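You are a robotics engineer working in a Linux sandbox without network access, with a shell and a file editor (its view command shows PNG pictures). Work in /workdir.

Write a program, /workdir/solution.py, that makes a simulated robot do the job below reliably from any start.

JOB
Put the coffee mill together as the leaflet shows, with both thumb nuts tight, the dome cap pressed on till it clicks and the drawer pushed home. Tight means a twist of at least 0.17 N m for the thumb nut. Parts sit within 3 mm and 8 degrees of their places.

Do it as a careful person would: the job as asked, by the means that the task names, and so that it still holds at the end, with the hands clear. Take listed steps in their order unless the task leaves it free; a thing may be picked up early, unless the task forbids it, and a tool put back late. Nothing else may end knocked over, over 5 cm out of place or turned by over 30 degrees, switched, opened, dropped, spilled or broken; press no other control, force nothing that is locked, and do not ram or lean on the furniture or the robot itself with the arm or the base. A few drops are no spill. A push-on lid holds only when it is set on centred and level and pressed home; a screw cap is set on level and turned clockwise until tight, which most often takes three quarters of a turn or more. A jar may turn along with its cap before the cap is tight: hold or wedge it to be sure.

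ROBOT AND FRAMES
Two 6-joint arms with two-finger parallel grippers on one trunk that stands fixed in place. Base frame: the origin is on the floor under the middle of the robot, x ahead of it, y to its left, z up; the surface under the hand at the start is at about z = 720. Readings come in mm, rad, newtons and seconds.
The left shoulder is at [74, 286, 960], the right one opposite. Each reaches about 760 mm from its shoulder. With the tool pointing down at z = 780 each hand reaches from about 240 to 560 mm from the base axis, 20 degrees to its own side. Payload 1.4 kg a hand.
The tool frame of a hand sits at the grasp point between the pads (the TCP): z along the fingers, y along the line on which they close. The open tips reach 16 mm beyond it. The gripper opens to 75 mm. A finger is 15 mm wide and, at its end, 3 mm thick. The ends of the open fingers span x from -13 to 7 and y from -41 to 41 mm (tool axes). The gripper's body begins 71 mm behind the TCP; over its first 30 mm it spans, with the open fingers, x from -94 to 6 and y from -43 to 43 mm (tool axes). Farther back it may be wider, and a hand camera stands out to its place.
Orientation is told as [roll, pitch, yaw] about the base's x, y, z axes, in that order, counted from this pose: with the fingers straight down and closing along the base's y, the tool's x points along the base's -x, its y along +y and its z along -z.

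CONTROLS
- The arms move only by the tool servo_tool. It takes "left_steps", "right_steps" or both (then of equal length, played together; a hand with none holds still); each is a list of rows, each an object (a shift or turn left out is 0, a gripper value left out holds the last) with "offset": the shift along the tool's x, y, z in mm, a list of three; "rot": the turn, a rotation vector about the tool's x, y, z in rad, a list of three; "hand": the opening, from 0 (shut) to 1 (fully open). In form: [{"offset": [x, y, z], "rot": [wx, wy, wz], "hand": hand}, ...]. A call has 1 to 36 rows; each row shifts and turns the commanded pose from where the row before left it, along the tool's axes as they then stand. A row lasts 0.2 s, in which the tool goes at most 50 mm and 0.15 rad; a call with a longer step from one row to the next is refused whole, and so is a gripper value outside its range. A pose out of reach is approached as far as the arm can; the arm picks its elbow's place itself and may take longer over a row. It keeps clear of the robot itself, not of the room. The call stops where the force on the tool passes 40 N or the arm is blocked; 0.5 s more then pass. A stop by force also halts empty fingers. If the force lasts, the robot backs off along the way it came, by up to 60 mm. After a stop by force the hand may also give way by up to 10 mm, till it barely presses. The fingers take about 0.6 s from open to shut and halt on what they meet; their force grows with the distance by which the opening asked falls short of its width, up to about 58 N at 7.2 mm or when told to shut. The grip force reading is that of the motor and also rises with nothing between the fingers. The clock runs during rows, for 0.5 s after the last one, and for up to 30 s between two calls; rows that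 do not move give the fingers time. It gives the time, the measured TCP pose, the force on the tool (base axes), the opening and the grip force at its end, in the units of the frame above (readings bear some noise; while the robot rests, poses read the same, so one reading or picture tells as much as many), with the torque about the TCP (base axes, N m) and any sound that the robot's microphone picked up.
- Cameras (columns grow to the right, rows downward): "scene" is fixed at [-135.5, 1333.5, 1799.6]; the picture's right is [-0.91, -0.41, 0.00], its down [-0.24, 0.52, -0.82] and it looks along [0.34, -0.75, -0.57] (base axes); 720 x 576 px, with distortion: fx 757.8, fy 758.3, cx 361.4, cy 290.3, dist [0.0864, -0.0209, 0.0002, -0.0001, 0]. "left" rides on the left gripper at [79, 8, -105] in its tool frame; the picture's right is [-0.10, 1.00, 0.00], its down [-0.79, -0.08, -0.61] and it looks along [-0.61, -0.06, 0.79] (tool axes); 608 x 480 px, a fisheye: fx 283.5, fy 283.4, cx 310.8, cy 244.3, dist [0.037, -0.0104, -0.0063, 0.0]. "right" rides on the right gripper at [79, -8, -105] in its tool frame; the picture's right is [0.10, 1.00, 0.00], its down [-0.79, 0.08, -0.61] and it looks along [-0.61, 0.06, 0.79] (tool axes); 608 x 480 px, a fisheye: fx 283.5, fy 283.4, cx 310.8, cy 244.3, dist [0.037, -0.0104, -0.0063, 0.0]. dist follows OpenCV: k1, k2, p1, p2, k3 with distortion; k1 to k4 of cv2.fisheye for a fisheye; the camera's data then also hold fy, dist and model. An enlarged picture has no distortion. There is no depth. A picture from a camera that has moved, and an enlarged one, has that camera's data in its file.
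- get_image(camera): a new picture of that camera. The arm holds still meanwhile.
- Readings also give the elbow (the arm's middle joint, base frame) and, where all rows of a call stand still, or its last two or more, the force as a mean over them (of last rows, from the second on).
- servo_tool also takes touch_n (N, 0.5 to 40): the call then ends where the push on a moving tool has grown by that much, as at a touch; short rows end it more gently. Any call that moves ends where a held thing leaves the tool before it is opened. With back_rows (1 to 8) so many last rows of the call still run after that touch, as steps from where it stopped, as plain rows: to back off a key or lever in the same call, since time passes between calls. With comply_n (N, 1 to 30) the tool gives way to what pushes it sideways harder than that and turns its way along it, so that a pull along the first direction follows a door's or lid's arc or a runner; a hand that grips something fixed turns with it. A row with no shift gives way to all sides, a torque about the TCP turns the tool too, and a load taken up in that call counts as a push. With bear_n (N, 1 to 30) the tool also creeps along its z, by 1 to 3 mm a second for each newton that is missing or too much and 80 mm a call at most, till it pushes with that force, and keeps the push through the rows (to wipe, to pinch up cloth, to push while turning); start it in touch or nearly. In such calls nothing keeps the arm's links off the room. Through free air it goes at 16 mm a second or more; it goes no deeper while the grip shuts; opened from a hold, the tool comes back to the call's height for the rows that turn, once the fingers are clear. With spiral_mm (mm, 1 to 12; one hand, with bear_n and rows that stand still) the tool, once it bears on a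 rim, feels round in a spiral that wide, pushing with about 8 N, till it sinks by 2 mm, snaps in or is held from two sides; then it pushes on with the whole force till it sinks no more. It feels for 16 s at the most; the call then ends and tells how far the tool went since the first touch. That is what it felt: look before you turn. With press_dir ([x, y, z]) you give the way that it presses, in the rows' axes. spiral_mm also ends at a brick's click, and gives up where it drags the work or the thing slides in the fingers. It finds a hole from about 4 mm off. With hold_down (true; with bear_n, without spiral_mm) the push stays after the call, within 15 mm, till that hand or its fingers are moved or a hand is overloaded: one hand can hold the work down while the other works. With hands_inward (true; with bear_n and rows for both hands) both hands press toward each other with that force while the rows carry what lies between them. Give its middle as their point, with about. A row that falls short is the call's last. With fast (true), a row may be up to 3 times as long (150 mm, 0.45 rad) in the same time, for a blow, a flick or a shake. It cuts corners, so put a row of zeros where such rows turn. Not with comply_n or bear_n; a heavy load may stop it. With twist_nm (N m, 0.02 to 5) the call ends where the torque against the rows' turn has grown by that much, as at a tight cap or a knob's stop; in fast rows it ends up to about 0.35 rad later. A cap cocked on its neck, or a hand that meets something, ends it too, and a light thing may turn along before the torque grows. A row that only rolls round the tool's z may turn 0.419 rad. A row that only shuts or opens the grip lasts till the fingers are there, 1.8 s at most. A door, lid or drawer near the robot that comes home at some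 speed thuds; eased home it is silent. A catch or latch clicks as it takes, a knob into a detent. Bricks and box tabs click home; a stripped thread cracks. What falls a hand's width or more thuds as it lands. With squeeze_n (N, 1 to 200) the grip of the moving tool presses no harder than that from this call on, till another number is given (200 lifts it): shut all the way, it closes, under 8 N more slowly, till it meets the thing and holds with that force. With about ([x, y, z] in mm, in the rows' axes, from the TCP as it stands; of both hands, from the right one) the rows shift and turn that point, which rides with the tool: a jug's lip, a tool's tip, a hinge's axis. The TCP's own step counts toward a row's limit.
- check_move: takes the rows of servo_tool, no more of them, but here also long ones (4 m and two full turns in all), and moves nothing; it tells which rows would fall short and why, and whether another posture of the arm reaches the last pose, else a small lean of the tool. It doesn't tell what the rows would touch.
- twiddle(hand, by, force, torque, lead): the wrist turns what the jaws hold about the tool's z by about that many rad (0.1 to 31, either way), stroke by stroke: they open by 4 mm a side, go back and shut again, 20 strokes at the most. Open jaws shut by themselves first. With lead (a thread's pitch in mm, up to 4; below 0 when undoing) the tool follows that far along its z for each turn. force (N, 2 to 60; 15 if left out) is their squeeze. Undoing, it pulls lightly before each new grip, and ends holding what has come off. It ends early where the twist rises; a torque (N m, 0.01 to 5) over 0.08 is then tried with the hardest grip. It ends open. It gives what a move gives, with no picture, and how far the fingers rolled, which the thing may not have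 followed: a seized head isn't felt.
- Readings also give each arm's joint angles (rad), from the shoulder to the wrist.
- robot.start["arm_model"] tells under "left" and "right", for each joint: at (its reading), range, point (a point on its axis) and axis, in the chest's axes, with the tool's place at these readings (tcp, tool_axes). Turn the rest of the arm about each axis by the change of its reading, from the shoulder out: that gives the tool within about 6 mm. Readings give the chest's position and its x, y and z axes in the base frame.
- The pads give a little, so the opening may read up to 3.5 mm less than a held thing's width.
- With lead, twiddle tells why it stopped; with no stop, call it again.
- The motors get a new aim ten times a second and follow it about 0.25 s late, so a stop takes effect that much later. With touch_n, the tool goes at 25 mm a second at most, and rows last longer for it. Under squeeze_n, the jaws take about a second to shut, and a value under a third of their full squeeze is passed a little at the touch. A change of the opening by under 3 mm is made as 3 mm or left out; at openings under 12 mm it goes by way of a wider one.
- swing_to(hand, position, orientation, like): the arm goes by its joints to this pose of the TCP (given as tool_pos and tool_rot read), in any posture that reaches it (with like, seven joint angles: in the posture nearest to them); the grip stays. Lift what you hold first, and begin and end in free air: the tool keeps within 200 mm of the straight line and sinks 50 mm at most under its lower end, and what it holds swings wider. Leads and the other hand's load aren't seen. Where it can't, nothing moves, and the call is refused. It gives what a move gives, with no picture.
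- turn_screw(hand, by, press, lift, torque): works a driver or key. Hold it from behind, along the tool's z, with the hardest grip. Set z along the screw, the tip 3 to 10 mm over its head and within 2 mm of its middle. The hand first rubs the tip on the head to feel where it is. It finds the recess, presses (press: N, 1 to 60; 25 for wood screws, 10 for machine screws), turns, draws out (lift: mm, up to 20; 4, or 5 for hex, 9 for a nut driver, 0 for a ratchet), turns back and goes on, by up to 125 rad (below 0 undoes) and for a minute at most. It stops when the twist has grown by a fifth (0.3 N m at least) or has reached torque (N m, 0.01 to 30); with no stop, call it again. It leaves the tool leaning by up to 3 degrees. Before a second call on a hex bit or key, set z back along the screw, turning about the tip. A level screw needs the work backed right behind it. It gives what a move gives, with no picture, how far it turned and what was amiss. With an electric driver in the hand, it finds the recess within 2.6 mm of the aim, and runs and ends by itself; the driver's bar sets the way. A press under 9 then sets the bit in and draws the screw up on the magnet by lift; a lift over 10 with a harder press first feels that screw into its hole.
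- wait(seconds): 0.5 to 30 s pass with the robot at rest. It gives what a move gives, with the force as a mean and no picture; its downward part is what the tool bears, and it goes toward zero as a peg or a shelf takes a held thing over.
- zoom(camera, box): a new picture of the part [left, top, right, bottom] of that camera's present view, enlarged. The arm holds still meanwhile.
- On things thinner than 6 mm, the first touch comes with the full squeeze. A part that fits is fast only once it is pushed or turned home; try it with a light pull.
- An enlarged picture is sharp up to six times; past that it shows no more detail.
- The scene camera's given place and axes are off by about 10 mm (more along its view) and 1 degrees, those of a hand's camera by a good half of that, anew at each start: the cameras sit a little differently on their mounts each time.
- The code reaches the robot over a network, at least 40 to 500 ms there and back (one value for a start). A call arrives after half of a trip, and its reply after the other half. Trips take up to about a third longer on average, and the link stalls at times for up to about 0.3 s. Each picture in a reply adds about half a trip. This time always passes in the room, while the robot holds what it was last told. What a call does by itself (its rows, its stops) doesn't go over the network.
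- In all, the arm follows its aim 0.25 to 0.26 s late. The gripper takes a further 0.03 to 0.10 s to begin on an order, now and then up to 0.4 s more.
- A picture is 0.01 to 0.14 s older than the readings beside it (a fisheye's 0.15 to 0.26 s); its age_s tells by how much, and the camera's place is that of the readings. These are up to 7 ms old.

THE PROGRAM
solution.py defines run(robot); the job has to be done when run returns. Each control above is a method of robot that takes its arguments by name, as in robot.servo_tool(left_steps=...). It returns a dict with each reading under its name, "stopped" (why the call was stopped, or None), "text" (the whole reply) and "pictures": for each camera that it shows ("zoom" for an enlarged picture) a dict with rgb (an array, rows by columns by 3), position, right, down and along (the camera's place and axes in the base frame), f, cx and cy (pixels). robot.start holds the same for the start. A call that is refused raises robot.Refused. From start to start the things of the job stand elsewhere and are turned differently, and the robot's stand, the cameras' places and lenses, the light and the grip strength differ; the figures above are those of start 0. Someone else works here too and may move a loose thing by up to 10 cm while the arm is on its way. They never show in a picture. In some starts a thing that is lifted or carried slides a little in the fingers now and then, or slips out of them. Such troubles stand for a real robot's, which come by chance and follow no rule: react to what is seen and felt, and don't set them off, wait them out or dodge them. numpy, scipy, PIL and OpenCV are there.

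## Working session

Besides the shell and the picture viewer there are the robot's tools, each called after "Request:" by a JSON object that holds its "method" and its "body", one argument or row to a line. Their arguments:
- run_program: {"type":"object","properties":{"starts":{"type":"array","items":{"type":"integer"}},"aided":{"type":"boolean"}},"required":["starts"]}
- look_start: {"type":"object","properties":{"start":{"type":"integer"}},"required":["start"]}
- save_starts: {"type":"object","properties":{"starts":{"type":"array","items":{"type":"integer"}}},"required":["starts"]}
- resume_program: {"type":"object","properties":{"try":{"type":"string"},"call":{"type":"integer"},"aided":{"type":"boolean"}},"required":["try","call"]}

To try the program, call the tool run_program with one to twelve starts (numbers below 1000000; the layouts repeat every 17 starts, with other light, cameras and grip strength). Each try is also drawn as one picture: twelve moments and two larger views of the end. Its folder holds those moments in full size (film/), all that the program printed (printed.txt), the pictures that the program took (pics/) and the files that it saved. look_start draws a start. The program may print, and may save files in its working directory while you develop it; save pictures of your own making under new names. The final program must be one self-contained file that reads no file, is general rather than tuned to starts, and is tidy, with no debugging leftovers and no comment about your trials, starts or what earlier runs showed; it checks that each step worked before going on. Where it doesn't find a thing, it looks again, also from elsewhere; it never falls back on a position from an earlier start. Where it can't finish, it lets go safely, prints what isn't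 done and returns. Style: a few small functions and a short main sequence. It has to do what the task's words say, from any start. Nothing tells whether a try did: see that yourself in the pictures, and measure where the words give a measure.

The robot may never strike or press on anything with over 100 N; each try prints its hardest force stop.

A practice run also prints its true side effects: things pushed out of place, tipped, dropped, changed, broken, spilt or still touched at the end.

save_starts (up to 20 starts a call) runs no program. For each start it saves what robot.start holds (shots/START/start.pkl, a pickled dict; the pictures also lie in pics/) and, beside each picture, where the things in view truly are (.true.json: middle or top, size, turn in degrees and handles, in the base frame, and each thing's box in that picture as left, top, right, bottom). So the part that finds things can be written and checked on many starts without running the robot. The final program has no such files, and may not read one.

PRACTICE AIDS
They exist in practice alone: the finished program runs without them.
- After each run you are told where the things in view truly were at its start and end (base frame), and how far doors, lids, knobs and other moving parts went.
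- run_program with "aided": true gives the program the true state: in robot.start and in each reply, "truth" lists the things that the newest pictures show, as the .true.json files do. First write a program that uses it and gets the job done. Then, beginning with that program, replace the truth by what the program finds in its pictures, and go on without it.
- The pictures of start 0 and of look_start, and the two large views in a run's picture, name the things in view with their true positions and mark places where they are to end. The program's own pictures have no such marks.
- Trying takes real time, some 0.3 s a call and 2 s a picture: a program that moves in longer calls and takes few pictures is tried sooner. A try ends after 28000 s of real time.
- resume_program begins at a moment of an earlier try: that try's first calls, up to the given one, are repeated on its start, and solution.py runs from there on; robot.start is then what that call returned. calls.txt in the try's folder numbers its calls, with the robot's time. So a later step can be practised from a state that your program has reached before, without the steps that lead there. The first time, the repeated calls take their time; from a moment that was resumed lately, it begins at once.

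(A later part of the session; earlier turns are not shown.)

```bash
cd /workdir; awk '/CHECKPOINT 4hopper/{f=1} f' runs/033_start18/log.txt | grep -v '^|' | cut -c1-170 | awk '/CHECKPOINT 5nut/{exit} {print}' | grep -v -E '  sink|scan|spot' | sed -e 's/  */ /g' | head -230
```

```text
CHECKPOINT 4hopper 432 pics 112 t 747.2 cpu 100.27
PLAN nut right cost 1.85 G [ 1.5 -5.5 18.8] tilt 35.99 w 25 place None
 d99 nut 0.88 at [ -15.9 -153.8 -72.7] lean 0 yaw -11 moved [-2.7 -0.2 0.3 0.4 -0. -4.4]
 d100 nut 0.86 at [ -16.9 -155.6 -73.7] lean 0 yaw -5 moved [-0.9 -1.9 -1. -0.2 0.3 1.3]
 off [ 1.2 1. 2.2 0.2 -0.3 -0.1]
 d101 nut 0.86 at [ -16.7 -155.8 -73.4] lean 0 yaw -5 moved [ 0.2 -0.2 0.3 0.1 -0.2 1.7]
 off [-0.2 1.1 -2. 0.1 0.1 0.1]
 d102 nut 0.87 at [ -16.9 -155.9 -72.9] lean 1 yaw -8 moved [-0.2 -0.1 0.5 -0.1 0.5 -1.5]
 off [-0.2 0.2 -1.7 0.1 -0.3 0.1]
 gap 22.4
 d103 nut 0.87 at [ -19.2 -156.4 -49.4] lean 1 yaw -6 moved [ 0. -0.4 0.2 0.2 -0.3 0. ]
CHECKPOINT nut_held 450 pics 117 t 777.0 cpu 104.13
 d104 mill 0.73 [ 1.6 0.6 -0.2 0.2 -0.3 -0.1]
 d105 nut 0.88 at [ 55.1 -54.8 36.4] lean 1 yaw -59 moved [-0.1 -0.1 0. -0.1 0. -0. ]
 d106 mill 0.72 [ 0.8 0.9 0.2 0.2 -0.3 -0.1]
 line up [ 0.2 -0.3 -1.3 0. 0.2 -0.2]
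 d107 mill 0.74 [ 0.2 0.9 -0.4 0.1 -0.3 0.1]
 d108 nut 0.90 at [ 53.7 -55.3 10.3] lean 1 yaw -60 moved [-0.1 -0.1 0. 0.4 -0.3 -0.1]
 entered [-0.5 -1.2 6.3 0.3 -0.2 0. ]
 d109 mill 0.73 [ 1.4 0.5 0.5 0.3 -0.3 -0.1]
 d110 nut 0.84 at [ 53.5 -55.4 10.8] lean 0 yaw -60 moved [ 0.6 -0.4 0.4 0. 0.2 0.3]
 miss [-0.6 -1.2 6.8 0. -0.1 -0. ]
CHECKPOINT nut_in 468 pics 124 t 799.6 cpu 106.6
stroke right tilt 53.99 90.01 35.0
 d111 mill 0.73 [ 6.6 -0.3 0.9 -0.2 -0.4 -0.4]
 d112 nut 0.85 at [ 54.1 -55. 9.5] lean 1 yaw -60 moved [ 5.4 -0.7 -0.4 0.4 0. -0.2]
 d113 mill 0.75 [ 5.9 -1.5 1.4 0.3 -0.3 -0.3]
 d114 nut 0.91 at [ 53.9 -53.9 9. ] lean 0 yaw -63 moved [-0.8 -0.1 -0.5 -0.3 0.2 -2.9]
 light gap 22.6 off [-5.6 0.1 -3.1 0.1 1.9 0.7] M 0.12 grip 22.4
 light gap 22.6 off [-8.2 -1.7 -2.9 0.1 2.5 1.4] M 0.1 grip 23.0
 light gap 22.3 off [-7.3 -1. 0.6 -0.3 3. 1.1] M 0.09 grip 22.3
 light gap 22.4 off [-6.6 -3.2 -0.6 0.1 1.5 1. ] M 0.09 grip 23.2
 light gap 22.4 off [-6.2 -0.8 0.8 0.3 2.4 1.3] M 0.08 grip 21.1
 light gap 22.3 off [-5.6 0. 2.6 0.3 2.4 0.9] M 0.14 grip 21.4
 d115 mill 0.74 [ 5. 0.7 1.6 0.3 -0.3 -0.1]
 d116 nut 0.94 at [ 54. -54.4 8.3] lean 1 yaw -60 moved [-0.7 1.9 0.6 0.3 -0.1 -0.2]
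 #504 right servo_tool F[-1.2 1.3 0.1] M[-0.02, 0.1, -0.04] gap 22.4 :: stopped in row 5 (right hand): the torque grew by the amount asked; the commanded pose is now 
 light gap 22.4 off [ 2.5 -7.9 -5.1 0. 1.9 47.7] M 0.28 grip 22.5
 d117 mill 0.73 [ 6.7 0.4 -0.1 -0.5 -0.3 -0.2]
 d118 nut 0.93 at [ 54. -55.5 8.9] lean 1 yaw -60 moved [ 1.8 -1.3 -0.5 -0. 0.1 0.4]
 d119 mill 0.74 [ 6.5 -0.4 0.9 0.2 -0.2 -0.2]
 d120 nut 0.94 at [ 53.9 -54.1 8.3] lean 0 yaw -60 moved [-0.3 0.4 -0.2 -0.3 -0.1 0.6]
 firm gap 23.1 off [-13.4 -3.8 -12. -0.7 4. 0.7] M 0.11 grip 55.0
 firm gap 23.4 off [-4.8 -1.2 -4.2 -0. 0.8 0.8] M 0.09 grip 57.2
 firm gap 22.1 off [-5.6 -1.1 -1. 0.1 1.2 1.4] M 0.04 grip 56.1
 astray [-2.1 0.9 -5.7 -0.2 0.6 0.1]
 d121 mill 0.73 [ 7.6 0.8 1.3 -0.1 -0.3 -0.1]
 d122 nut 0.94 at [ 53.9 -55.3 8.6] lean 1 yaw -60 moved [ 1.1 0.2 1.3 0.3 -0. 0.5]
 d123 mill 0.72 [ 6.7 0.8 0.4 -0. -0.2 -0.1]
 d124 nut 0.88 at [ 53.9 -54.3 8.2] lean 1 yaw -60 moved [-0.9 1.1 -1.5 -1. -0.1 0.1]
 #541 right servo_tool F[1.2 1.5 0.7] M[-0.04, 0.21, -0.01] gap 23.6 :: stopped in row 5 (right hand): the torque grew by the amount asked; the commanded pose is now th
 firm gap 23.6 off [-4.6 -2.5 -3.9 -0.6 1.6 10.7] M 0.38 grip 57.8
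 d125 mill 0.70 [ 2.7 1.3 0.3 -0.2 -0.3 0.1]
 d126 nut 0.92 at [ 54. -55.3 8.6] lean 1 yaw -60 moved [-3.6 -0.4 0.6 0.9 0.2 0.4]
PRINT Trying again: the nut is not down.
stroke right tilt 47.99 85.01 35.0
 d127 mill 0.78 [ 5. 1.2 -0. -0. -0.3 0. ]
 d128 nut 0.91 at [ 54.1 -55.8 8.8] lean 1 yaw -62 moved [ 2.2 -0.6 -0.2 -0. -0.1 -1.8]
 d129 mill 0.73 [ 5. 0.6 1.4 0. -0.5 -0.1]
 d130 nut 0.94 at [ 54.2 -55.1 8.4] lean 1 yaw -62 moved [ 0. -0.1 1.1 0.1 -0. -1.5]
 light gap 23.5 off [-4.2 0. -2.1 -0.1 1.1 1. ] M 0.11 grip 32.7
 light gap 22.6 off [-4.3 -0.2 -3.9 -0.2 1.1 0.6] M 0.09 grip 28.4
 light gap 22.4 off [-4.3 -0.8 -2.5 0. 1.2 0.7] M 0.14 grip 21.4
 light gap 22.6 off [-3.8 -0.1 -2.3 0.2 1.4 0.8] M 0.09 grip 25.7
 light gap 22.4 off [-2.2 -1.3 0.9 0.2 1.6 0.7] M 0.03 grip 24.3
 light gap 22.4 off [-3.3 0.3 -1.4 0.2 1.7 1.1] M 0.14 grip 25.1
 d131 mill 0.74 [ 5.3 -0.6 0.6 0.1 -0.3 -0.1]
 d132 nut 0.94 at [ 54.1 -55.1 7.6] lean 1 yaw -61 moved [ 0.2 -1.1 -1. -0.1 0.2 -1. ]
 light gap 22.4 off [-4.3 0.5 -1.7 0.1 1.4 0.9] M 0.12 grip 25.7
 light gap 22.4 off [-5.1 0.1 0.9 0.1 1.7 1.1] M 0.09 grip 24.9
 light gap 22.4 off [-5. -0.9 -1.1 0.5 1.6 1.2] M 0.1 grip 26.6
 light gap 22.4 off [-5.9 -0.7 0.1 0.3 1.8 1.1] M 0.11 grip 21.1
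 light gap 22.4 off [-5.5 0.2 0.8 0.3 1.5 0.9] M 0.16 grip 21.7
 light gap 22.3 off [-5.2 0.4 1.6 0.5 1.6 1.1] M 0.13 grip 20.8
 d133 mill 0.74 [ 4.8 1.4 0. -0.1 -0.2 0.3]
 d134 nut 0.94 at [ 54.1 -55.5 7. ] lean 0 yaw -61 moved [-0.2 2. -0. -0. 0.1 -0.5]
 light gap 22.3 off [-4.6 -1.3 1.2 -0.1 1.6 0.4] M 0.1 grip 20.6
 light gap 22.4 off [-3.9 -1. -1.6 0.5 1.1 0.7] M 0.09 grip 24.4
 light gap 22.6 off [-4.1 -0.7 -1.9 0.5 2. 0.7] M 0.09 grip 25.5
 astray [-0.5 -0.7 -3.5 -0.1 0.5 0.1]
 d135 mill 0.76 [ 7.2 0.8 1.4 0.1 -0.4 0. ]
 d136 nut 0.89 at [ 54.1 -55. 6.4] lean 0 yaw -62 moved [ 2.2 -0.4 1.1 -0. -0.1 -1.4]
 d137 mill 0.70 [ 7.3 -0.4 3.1 0.2 -0.5 -0. ]
 d138 nut 0.93 at [ 54.4 -55.1 6.9] lean 1 yaw -62 moved [ 0.3 -1.4 2.3 0.3 -0.2 -1.5]
 light gap 22.1 off [-6. 0.4 1.7 0.1 1.2 1.2] M 0.16 grip 20.2
 light gap 22.3 off [-6.1 -0.5 0.5 0.1 2.6 1.1] M 0.05 grip 20.9
 light gap 22.1 off [-4.9 0.1 1.2 0.3 2.2 0.8] M 0.1 grip 21.1
 light gap 22.4 off [-6.7 -0.9 -1.3 0.3 2.2 0.8] M 0.12 grip 21.1
 firm gap 22.0 off [-6.1 -0.7 -0.1 -0. 1.8 1. ] M 0.03 grip 56.6
 firm gap 22.0 off [-5.7 0.4 -1.1 0. 1.7 1.4] M 0.08 grip 57.0
 d139 mill 0.73 [ 8.3 0.2 4.4 0.8 -0.7 0.3]
 d140 nut 0.94 at [ 54.3 -54.1 5.7] lean 1 yaw -61 moved [ 1.2 1.9 0.5 0. -0.2 -0.7]
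 firm gap 22.0 off [-7.2 -2.9 -1.8 -0.7 1.9 1.2] M 0.05 grip 57.4
 firm gap 23.1 off [-6.3 -0.3 -3.9 -0.7 1.5 1.4] M 0.15 grip 56.4
 firm gap 23.6 off [-5.1 -0.5 -2.4 -0.4 1.4 0.8] M 0.11 grip 57.8
 firm gap 23.6 off [-4.3 -0.4 0.6 -0.2 1.5 1.4] M 0.09 grip 47.4
 firm gap 23.6 off [-5.3 -1.6 -3.8 -0.3 1.5 1.3] M 0.07 grip 57.5
 firm gap 23.0 off [-6.7 -0.7 -6.2 -0.6 1.6 1. ] M 0.12 grip 56.1
 d141 mill 0.71 [ 7. 0.3 1.2 0.2 -0.4 0.2]
 d142 nut 0.94 at [ 54.2 -55. 5. ] lean 1 yaw -62 moved [-1.4 -0.8 -2.6 -0.1 0.4 -0.9]
 firm gap 22.0 off [-4.9 0.2 -0.7 -0.4 0.8 1.4] M 0.11 grip 57.0
 firm gap 22.0 off [-5.3 -1.2 1.2 -0.2 1.1 1. ] M 0.08 grip 50.9
 firm gap 23.5 off [-4.3 -1. 2.8 -0.1 0.7 1.3] M 0.05 grip 56.9
 firm gap 23.6 off [-3.8 -0.9 -1. 0. 1. 1.2] M 0.08 grip 57.1
 firm gap 22.4 off [-4.6 -1.3 -5.8 0.1 1.4 1.2] M 0.02 grip 54.0
 firm gap 23.4 off [-4.9 -1.9 -5. -0.7 1.6 1.1] M 0.1 grip 57.1
 d143 mill 0.71 [ 6.8 0. 0.8 0.3 -0.3 0.1]
 d144 nut 0.95 at [ 54. -54.9 4.3] lean 1 yaw -61 moved [-0.5 -0.2 -0.7 -0. 0.1 -0.5]
 firm gap 23.6 off [-3.9 -0.5 -0.9 -0.5 0.6 1.2] M 0.14 grip 57.5
 firm gap 22.0 off [-5.9 -2.1 2.4 -0.3 1.6 1.2] M 0.11 grip 57.3
 firm gap 22.1 off [-3.5 -3.1 0.7 -0.3 1.3 1.2] M 0.08 grip 53.8
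 firm gap 23.6 off [-4. -1.2 1.3 -0.4 1.2 1.4] M 0.12 grip 57.3
 firm gap 23.8 off [-3.3 -0.7 -1.6 -0.2 0.9 1.4] M 0.05 grip 47.2
 firm gap 23.6 off [-3.2 -0.3 -0.9 -0.2 0.8 1.6] M 0.08 grip 57.4
 d145 mill 0.70 [12.8 0.6 7.3 0.7 -1.4 0.2]
 d146 nut 0.97 at [ 49.8 -56.1 -1.8] lean 1 yaw -60 moved [ 1.9 -0.6 1.1 0.2 -0.2 0.2]
PRINT Trying again: the nut is not where it was.
 d147 mill 0.81 [ 4.2 -0.7 0.2 0.3 -0.4 0.4]
 d148 mill 0.72 [ 7.3 1.9 0.9 0.1 -0.4 0.2]
 d149 nut 0.92 at [ 54.1 -55.4 4.2] lean 1 yaw -123 moved [ 0.9 1.6 1. -0.3 0.2 0.4]
 d150 mill 0.72 [ 6.1 1.4 0.4 0.2 -0.3 0.3]
 d151 nut 0.95 at [ 54.2 -54.7 3.9] lean 1 yaw -122 moved [-0.9 0.2 -1.1 0. 0.2 0.7]
 firm gap 22.1 off [-3.6 -0.8 -1.3 -0.4 0.9 0.8] M 0.06 grip 57.0
 firm gap 23.5 off [-1.8 -1.8 1.8 0.4 0.8 1.1] M 0.08 grip 56.5
 firm gap 23.6 off [-4.3 -1.5 -3.4 -0.5 1.4 0.6] M 0.01 grip 57.3
 firm gap 22.2 off [-3.5 -1.4 -1.9 -0.4 0.8 0.5] M 0.06 grip 54.7
 firm gap 22.0 off [-1.8 0. 1.6 0.4 1.1 1.1] M 0.08 grip 55.8
 firm gap 22.3 off [-1.3 0.8 0.6 0.6 1. 0.9] M 0.15 grip 52.5
 d152 mill 0.71 [11. 0.2 4.3 0.4 -0.9 0.1]
 d153 nut 0.95 at [ 50.5 -56.3 -1.7] lean 0 yaw -122 moved [ 1. -2.8 -1.3 -0.1 0.1 1.3]
PRINT Trying again: the nut is not where it was.
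 d154 mill 0.82 [ 4.5 -1. 0.5 0.2 -0.4 0.4]
 d155 mill 0.69 [ 8.1 2.1 0. -0.3 -0.2 0.2]
 d156 nut 0.91 at [ 54. -55.5 3.7] lean 1 yaw -59 moved [ 4.1 0.2 -2.7 -0.4 -0.4 -0.1]
 d157 mill 0.74 [ 8.9 1.6 1.3 0.3 -0.3 0.4]
 d158 nut 0.94 at [ 54.1 -54.7 3.1] lean 0 yaw -60 moved [ 1.1 0.4 0.1 -0.3 -0.1 -0.8]
 firm gap 22.1 off [-7. -3.7 -1.2 -0.6 1. 2.8] M 0.37 grip 57.1
 firm gap 23.6 off [ -8.4 -1.4 -11.9 -0.9 2.5 2. ] M 0.24 grip 58.2
 astray [-2.9 -2.8 -5.7 -0.9 1. -0.3]
 d159 mill 0.70 [11.2 1.9 1.2 -0. -0.2 0.3]
 d160 nut 0.96 at [ 54. -54.7 3.1] lean 1 yaw -59 moved [ 2.1 0.2 0.2 0.4 0.2 -0.1]
 d161 mill 0.74 [14.8 1.2 6.3 0.6 -1.1 0.2]
 d162 nut 0.95 at [ 53.9 -53.7 3. ] lean 1 yaw -61 moved [ 3.4 0.2 5.2 0.2 -0.8 -2.2]
 firm gap 23.0 off [-30.8 -8.9 -35.1 -3.4 8.5 0.9] M 0.06 grip 54.5
 firm gap 23.2 off [-7.9 -1.1 -4.4 0.2 2. 1.3] M 0.1 grip 56.3
 astray [-4.5 -0.4 -8.6 -0.4 1.2 0.1]
 d163 mill 0.72 [12.9 3.3 0.9 -0.6 -0.2 0.5]
 d164 nut 0.88 at [ 54. -55.7 3.6] lean 0 yaw -58 moved [-1.4 0.4 -4.5 -0.4 0.9 1.1]
 d165 mill 0.72 [14.2 3. 0.9 0.3 -0.1 0.3]
 d166 nut 0.85 at [ 53.8 -53.2 2.6] lean 1 yaw -60 moved [ 0.8 2. -1.9 -1.4 -0. -0.5]
 firm gap 23.6 off [-7.4 0.1 1.1 0.2 1.7 1.6] M 0.24 grip 58.0
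 astray [-5.9 -3. -5.6 -0.8 2. -0.3]
 d167 mill 0.30 [17.6 24.8 -3.3 2.1 -0.7 -1.3]
PRINT Trying again: the case is not where it was.
 d168 mill 0.79 [ 4.3 -1.1 1. -0.2 -0.2 0.3]
PLAN nut right cost 4.0 G [ 1.5 -5.5 22.3] tilt 35.99 w 25 place None
 d169 nut 0.82 at [ 55.1 -52.8 4.1] lean 0 yaw -56 moved [-8.6 -3.7 2.1 1.4 -0.1 2.9]
 d170 nut 0.87 at [ 53.8 -55.5 3.2] lean 0 yaw -59 moved [-1.3 -2.7 -0.9 -0.1 -0. 0.9]
 off [ 2.2 3.5 2.5 0.4 -0.4 0.1]
 d171 nut 0.87 at [ 53.9 -56.3 3.4] lean 0 yaw -59 moved [ 0.1 -0.8 0.2 0. 0. 0.8]
 off [-0.5 0.6 -1.8 -0. 0.4 0. ]
 gap 23.3
 #855 right servo_tool F[0.3 0.4 0.6] M[-0.08, 0.0, 0.06] gap 22.7 :: stopped in row 1 (right hand): the arm was blocked; the commanded pose is now the measured one
PRINT Trying again: the hand met something.
 slid 0.8 [ 1. 2.1 -1.3 6. -7.2 -0.9]
 #862 right servo_tool F[ 2.1 1.8 -0.6] M[-0.04, -0.05, -0.04] gap 0.0 :: stopped in row 8 (right hand): the held thing left the tool; the commanded pose is now the me
PRINT Trying again: the hand met something.
 d172 mill 0.81 [-28.9 -19. 7.3 -0.6 -6.1 -17.7]
 d173 mill 0.72 [-30.8 -14.9 2.5 -1. -4.7 -17.1]
 d174 nut 0.78 at [ 55. -58.4 9.6] lean 6 yaw -59 moved [-0.6 -1.8 -2.8 -0.2 0.2 0.5]
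 d175 mill 0.74 [-28.4 -19.9 6.2 -0.4 -4.1 -17. ]
 d176 nut 0.76 at [ 51.5 -56.7 7.1] lean 6 yaw -59 moved [-0.1 -2.5 -0.1 -0.1 0.3 0.7]
 #879 right servo_tool F[4.1 3.2 0.7] M[-0.07, 0.03, -0.09] gap 19.8 :: stopped in row 14 (right hand): the held thing left the tool; the commanded pose is now the meas
 light gap 19.8 off [11. -3.8 2.5 -1.3 -2.4 9.9] M -0.09 grip 4.4
 d177 mill 0.71 [-27. -20.2 7.6 -0.1 -3.8 -17.2]
 d178 nut 0.78 at [ 50.9 -56.3 7.3] lean 6 yaw -60 moved [ 0.7 0. 1. 0.1 0.1 -0.5]
 d179 mill 0.72 [-28. -19.9 5.7 -0.5 -3.6 -17.1]
 d180 nut 0.76 at [ 50.7 -57.1 7.5] lean 6 yaw -61 moved [-1.2 -0.2 -1.5 0.2 0. -0.6]
PRINT Trying again: the nut is not where it was.
 d181 mill 0.79 [-28.8 -18.3 7.7 -0.7 -6.2 -17.8]
 d182 mill 0.71 [-28.8 -16.2 5. -0.3 -3.5 -16.7]
 d183 nut 0.80 at [ 52.2 -58.1 9.3] lean 6 yaw -61 moved [-1.7 -0.7 -1. 0.8 0.4 1. ]
 d184 mill 0.70 [-26.6 -18.8 5.5 0.1 -2.9 -16.3]
 d185 nut 0.77 at [ 50.2 -58.1 9.2] lean 6 yaw -61 moved [ 0.9 -2. -0.6 0. 0.1 0.7]
PRINT Trying again: the nut is not where it was.
 d186 mill 0.79 [-29.7 -19. 7.4 -0.8 -6.1 -17.8]
 d187 mill 0.70 [-28.7 -17.8 5.9 -0.1 -3.5 -16.9]
 d188 nut 0.78 at [ 51.1 -57.1 8.5] lean 6 yaw -62 moved [-0.7 -1.5 -1.8 0.2 0.7 -0.5]
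 d189 mill 0.70 [-27.4 -19.7 6. -0.2 -3.7 -16.9]
 d190 nut 0.78 at [ 50.7 -57.4 7.8] lean 6 yaw -61 moved [ 0.8 -2. -0.5 0.1 -0.1 0.4]
PRINT Trying again: the nut is not where it was.
 d191 mill 0.80 [-29.4 -18.8 7.1 -0.7 -6.1 -17.8]
 d192 mill 0.70 [-28.3 -17.9 6. 0.2 -3. -16.8]
 d193 nut 0.79 at [ 50.3 -56.9 8.8] lean 6 yaw -60 moved [-1.9 -0.6 -1.1 0.4 0.6 -0.3]
PRINT Trying again: the nut is not where it was.
 d194 mill 0.79 [-29.6 -18.9 7.2 -0.8 -6.1 -17.8]
 d195 mill 0.71 [-28.7 -18.1 6. -0. -3.4 -17. ]
 d196 nut 0.80 at [ 51.4 -56.4 9.4] lean 6 yaw -60 moved [-1.5 -0.5 0. 0.4 0.8 -0.5]
 d197 mill 0.72 [-27.5 -19.7 6. -0.2 -3.9 -17.2]
 d198 nut 0.77 at [ 51. -57. 7.4] lean 6 yaw -59 moved [ 0.4 -2.2 -1.4 0.2 0.1 -0. ]
 #959 right servo_tool F[ 0.8 -0.2 -0.6] M[0.03, -0.07, 0.02] gap 19.4 :: stopped in row 15 (right hand): the held thing left the tool; the commanded pose is now the me
 light gap 19.4 off [11.5 -4.6 0.8 -0.5 -2.2 -0. ] M 0.02 grip 0.4
 d199 mill 0.73 [-28.7 -20. 6.4 -0.1 -3.4 -19. ]
 d200 nut 0.77 at [ 52. -56.6 7.1] lean 5 yaw -56 moved [-2.1 -1.2 -0.4 0. 0.9 1.5]
 d201 mill 0.74 [-28.7 -20.2 5.3 -0.3 -3.2 -18.8]
 d202 nut 0.76 at [ 51.3 -57. 6.9] lean 5 yaw -57 moved [-0.5 -0.2 -1.2 -0.1 0. 1. ]
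 light gap 23.9 off [-6.5 -3.5 -8.3 -0.9 2. 2.1] M 0.2 grip 33.7
 firm gap 15.9 off [-4. -1.9 -2. -0.2 1.5 0.8] M 0.09 grip 0.1
 firm gap 15.9 off [-3.7 -1.9 -2. -0.2 1.6 0.7] M 0.04 grip 0.0
 firm gap 15.9 off [-2.5 -1. -1.9 0.2 1.1 0.6] M 0.04 grip 0.0
 firm gap 15.8 off [-3.2 -1.6 -1.4 -0.4 1.1 0.6] M 0.06 grip 0.0
 firm gap 15.8 off [-0.2 1.9 -2.2 0.5 0.6 0.9] M 0.02 grip 0.1
 d203 mill 0.78 [-30.5 -25.3 1. 0.4 0. -23.8]
 d204 nut 0.21 at [ 60.5 -47.5 16.3] lean 5 yaw -51 moved [ 4.5 -2.7 2.6 -0.1 -0.1 1.1]
 d205 nut 0.75 at [ 53.6 -55.6 5. ] lean 0 yaw -54 moved [-5. -7.3 -8.7 1.8 4.7 -1.4]
 firm gap 22.3 off [-0.7 -0.6 1.2 0.1 0.2 4.4] M 0.55 grip 50.3
 d206 mill 0.79 [-30.6 -25.3 0.5 0.8 -0.4 -23.9]
 d207 nut 0.78 at [ 53.8 -55.2 5.4] lean 0 yaw -52 moved [ 0.1 0.2 -0.2 -0. 0. 0.2]
```

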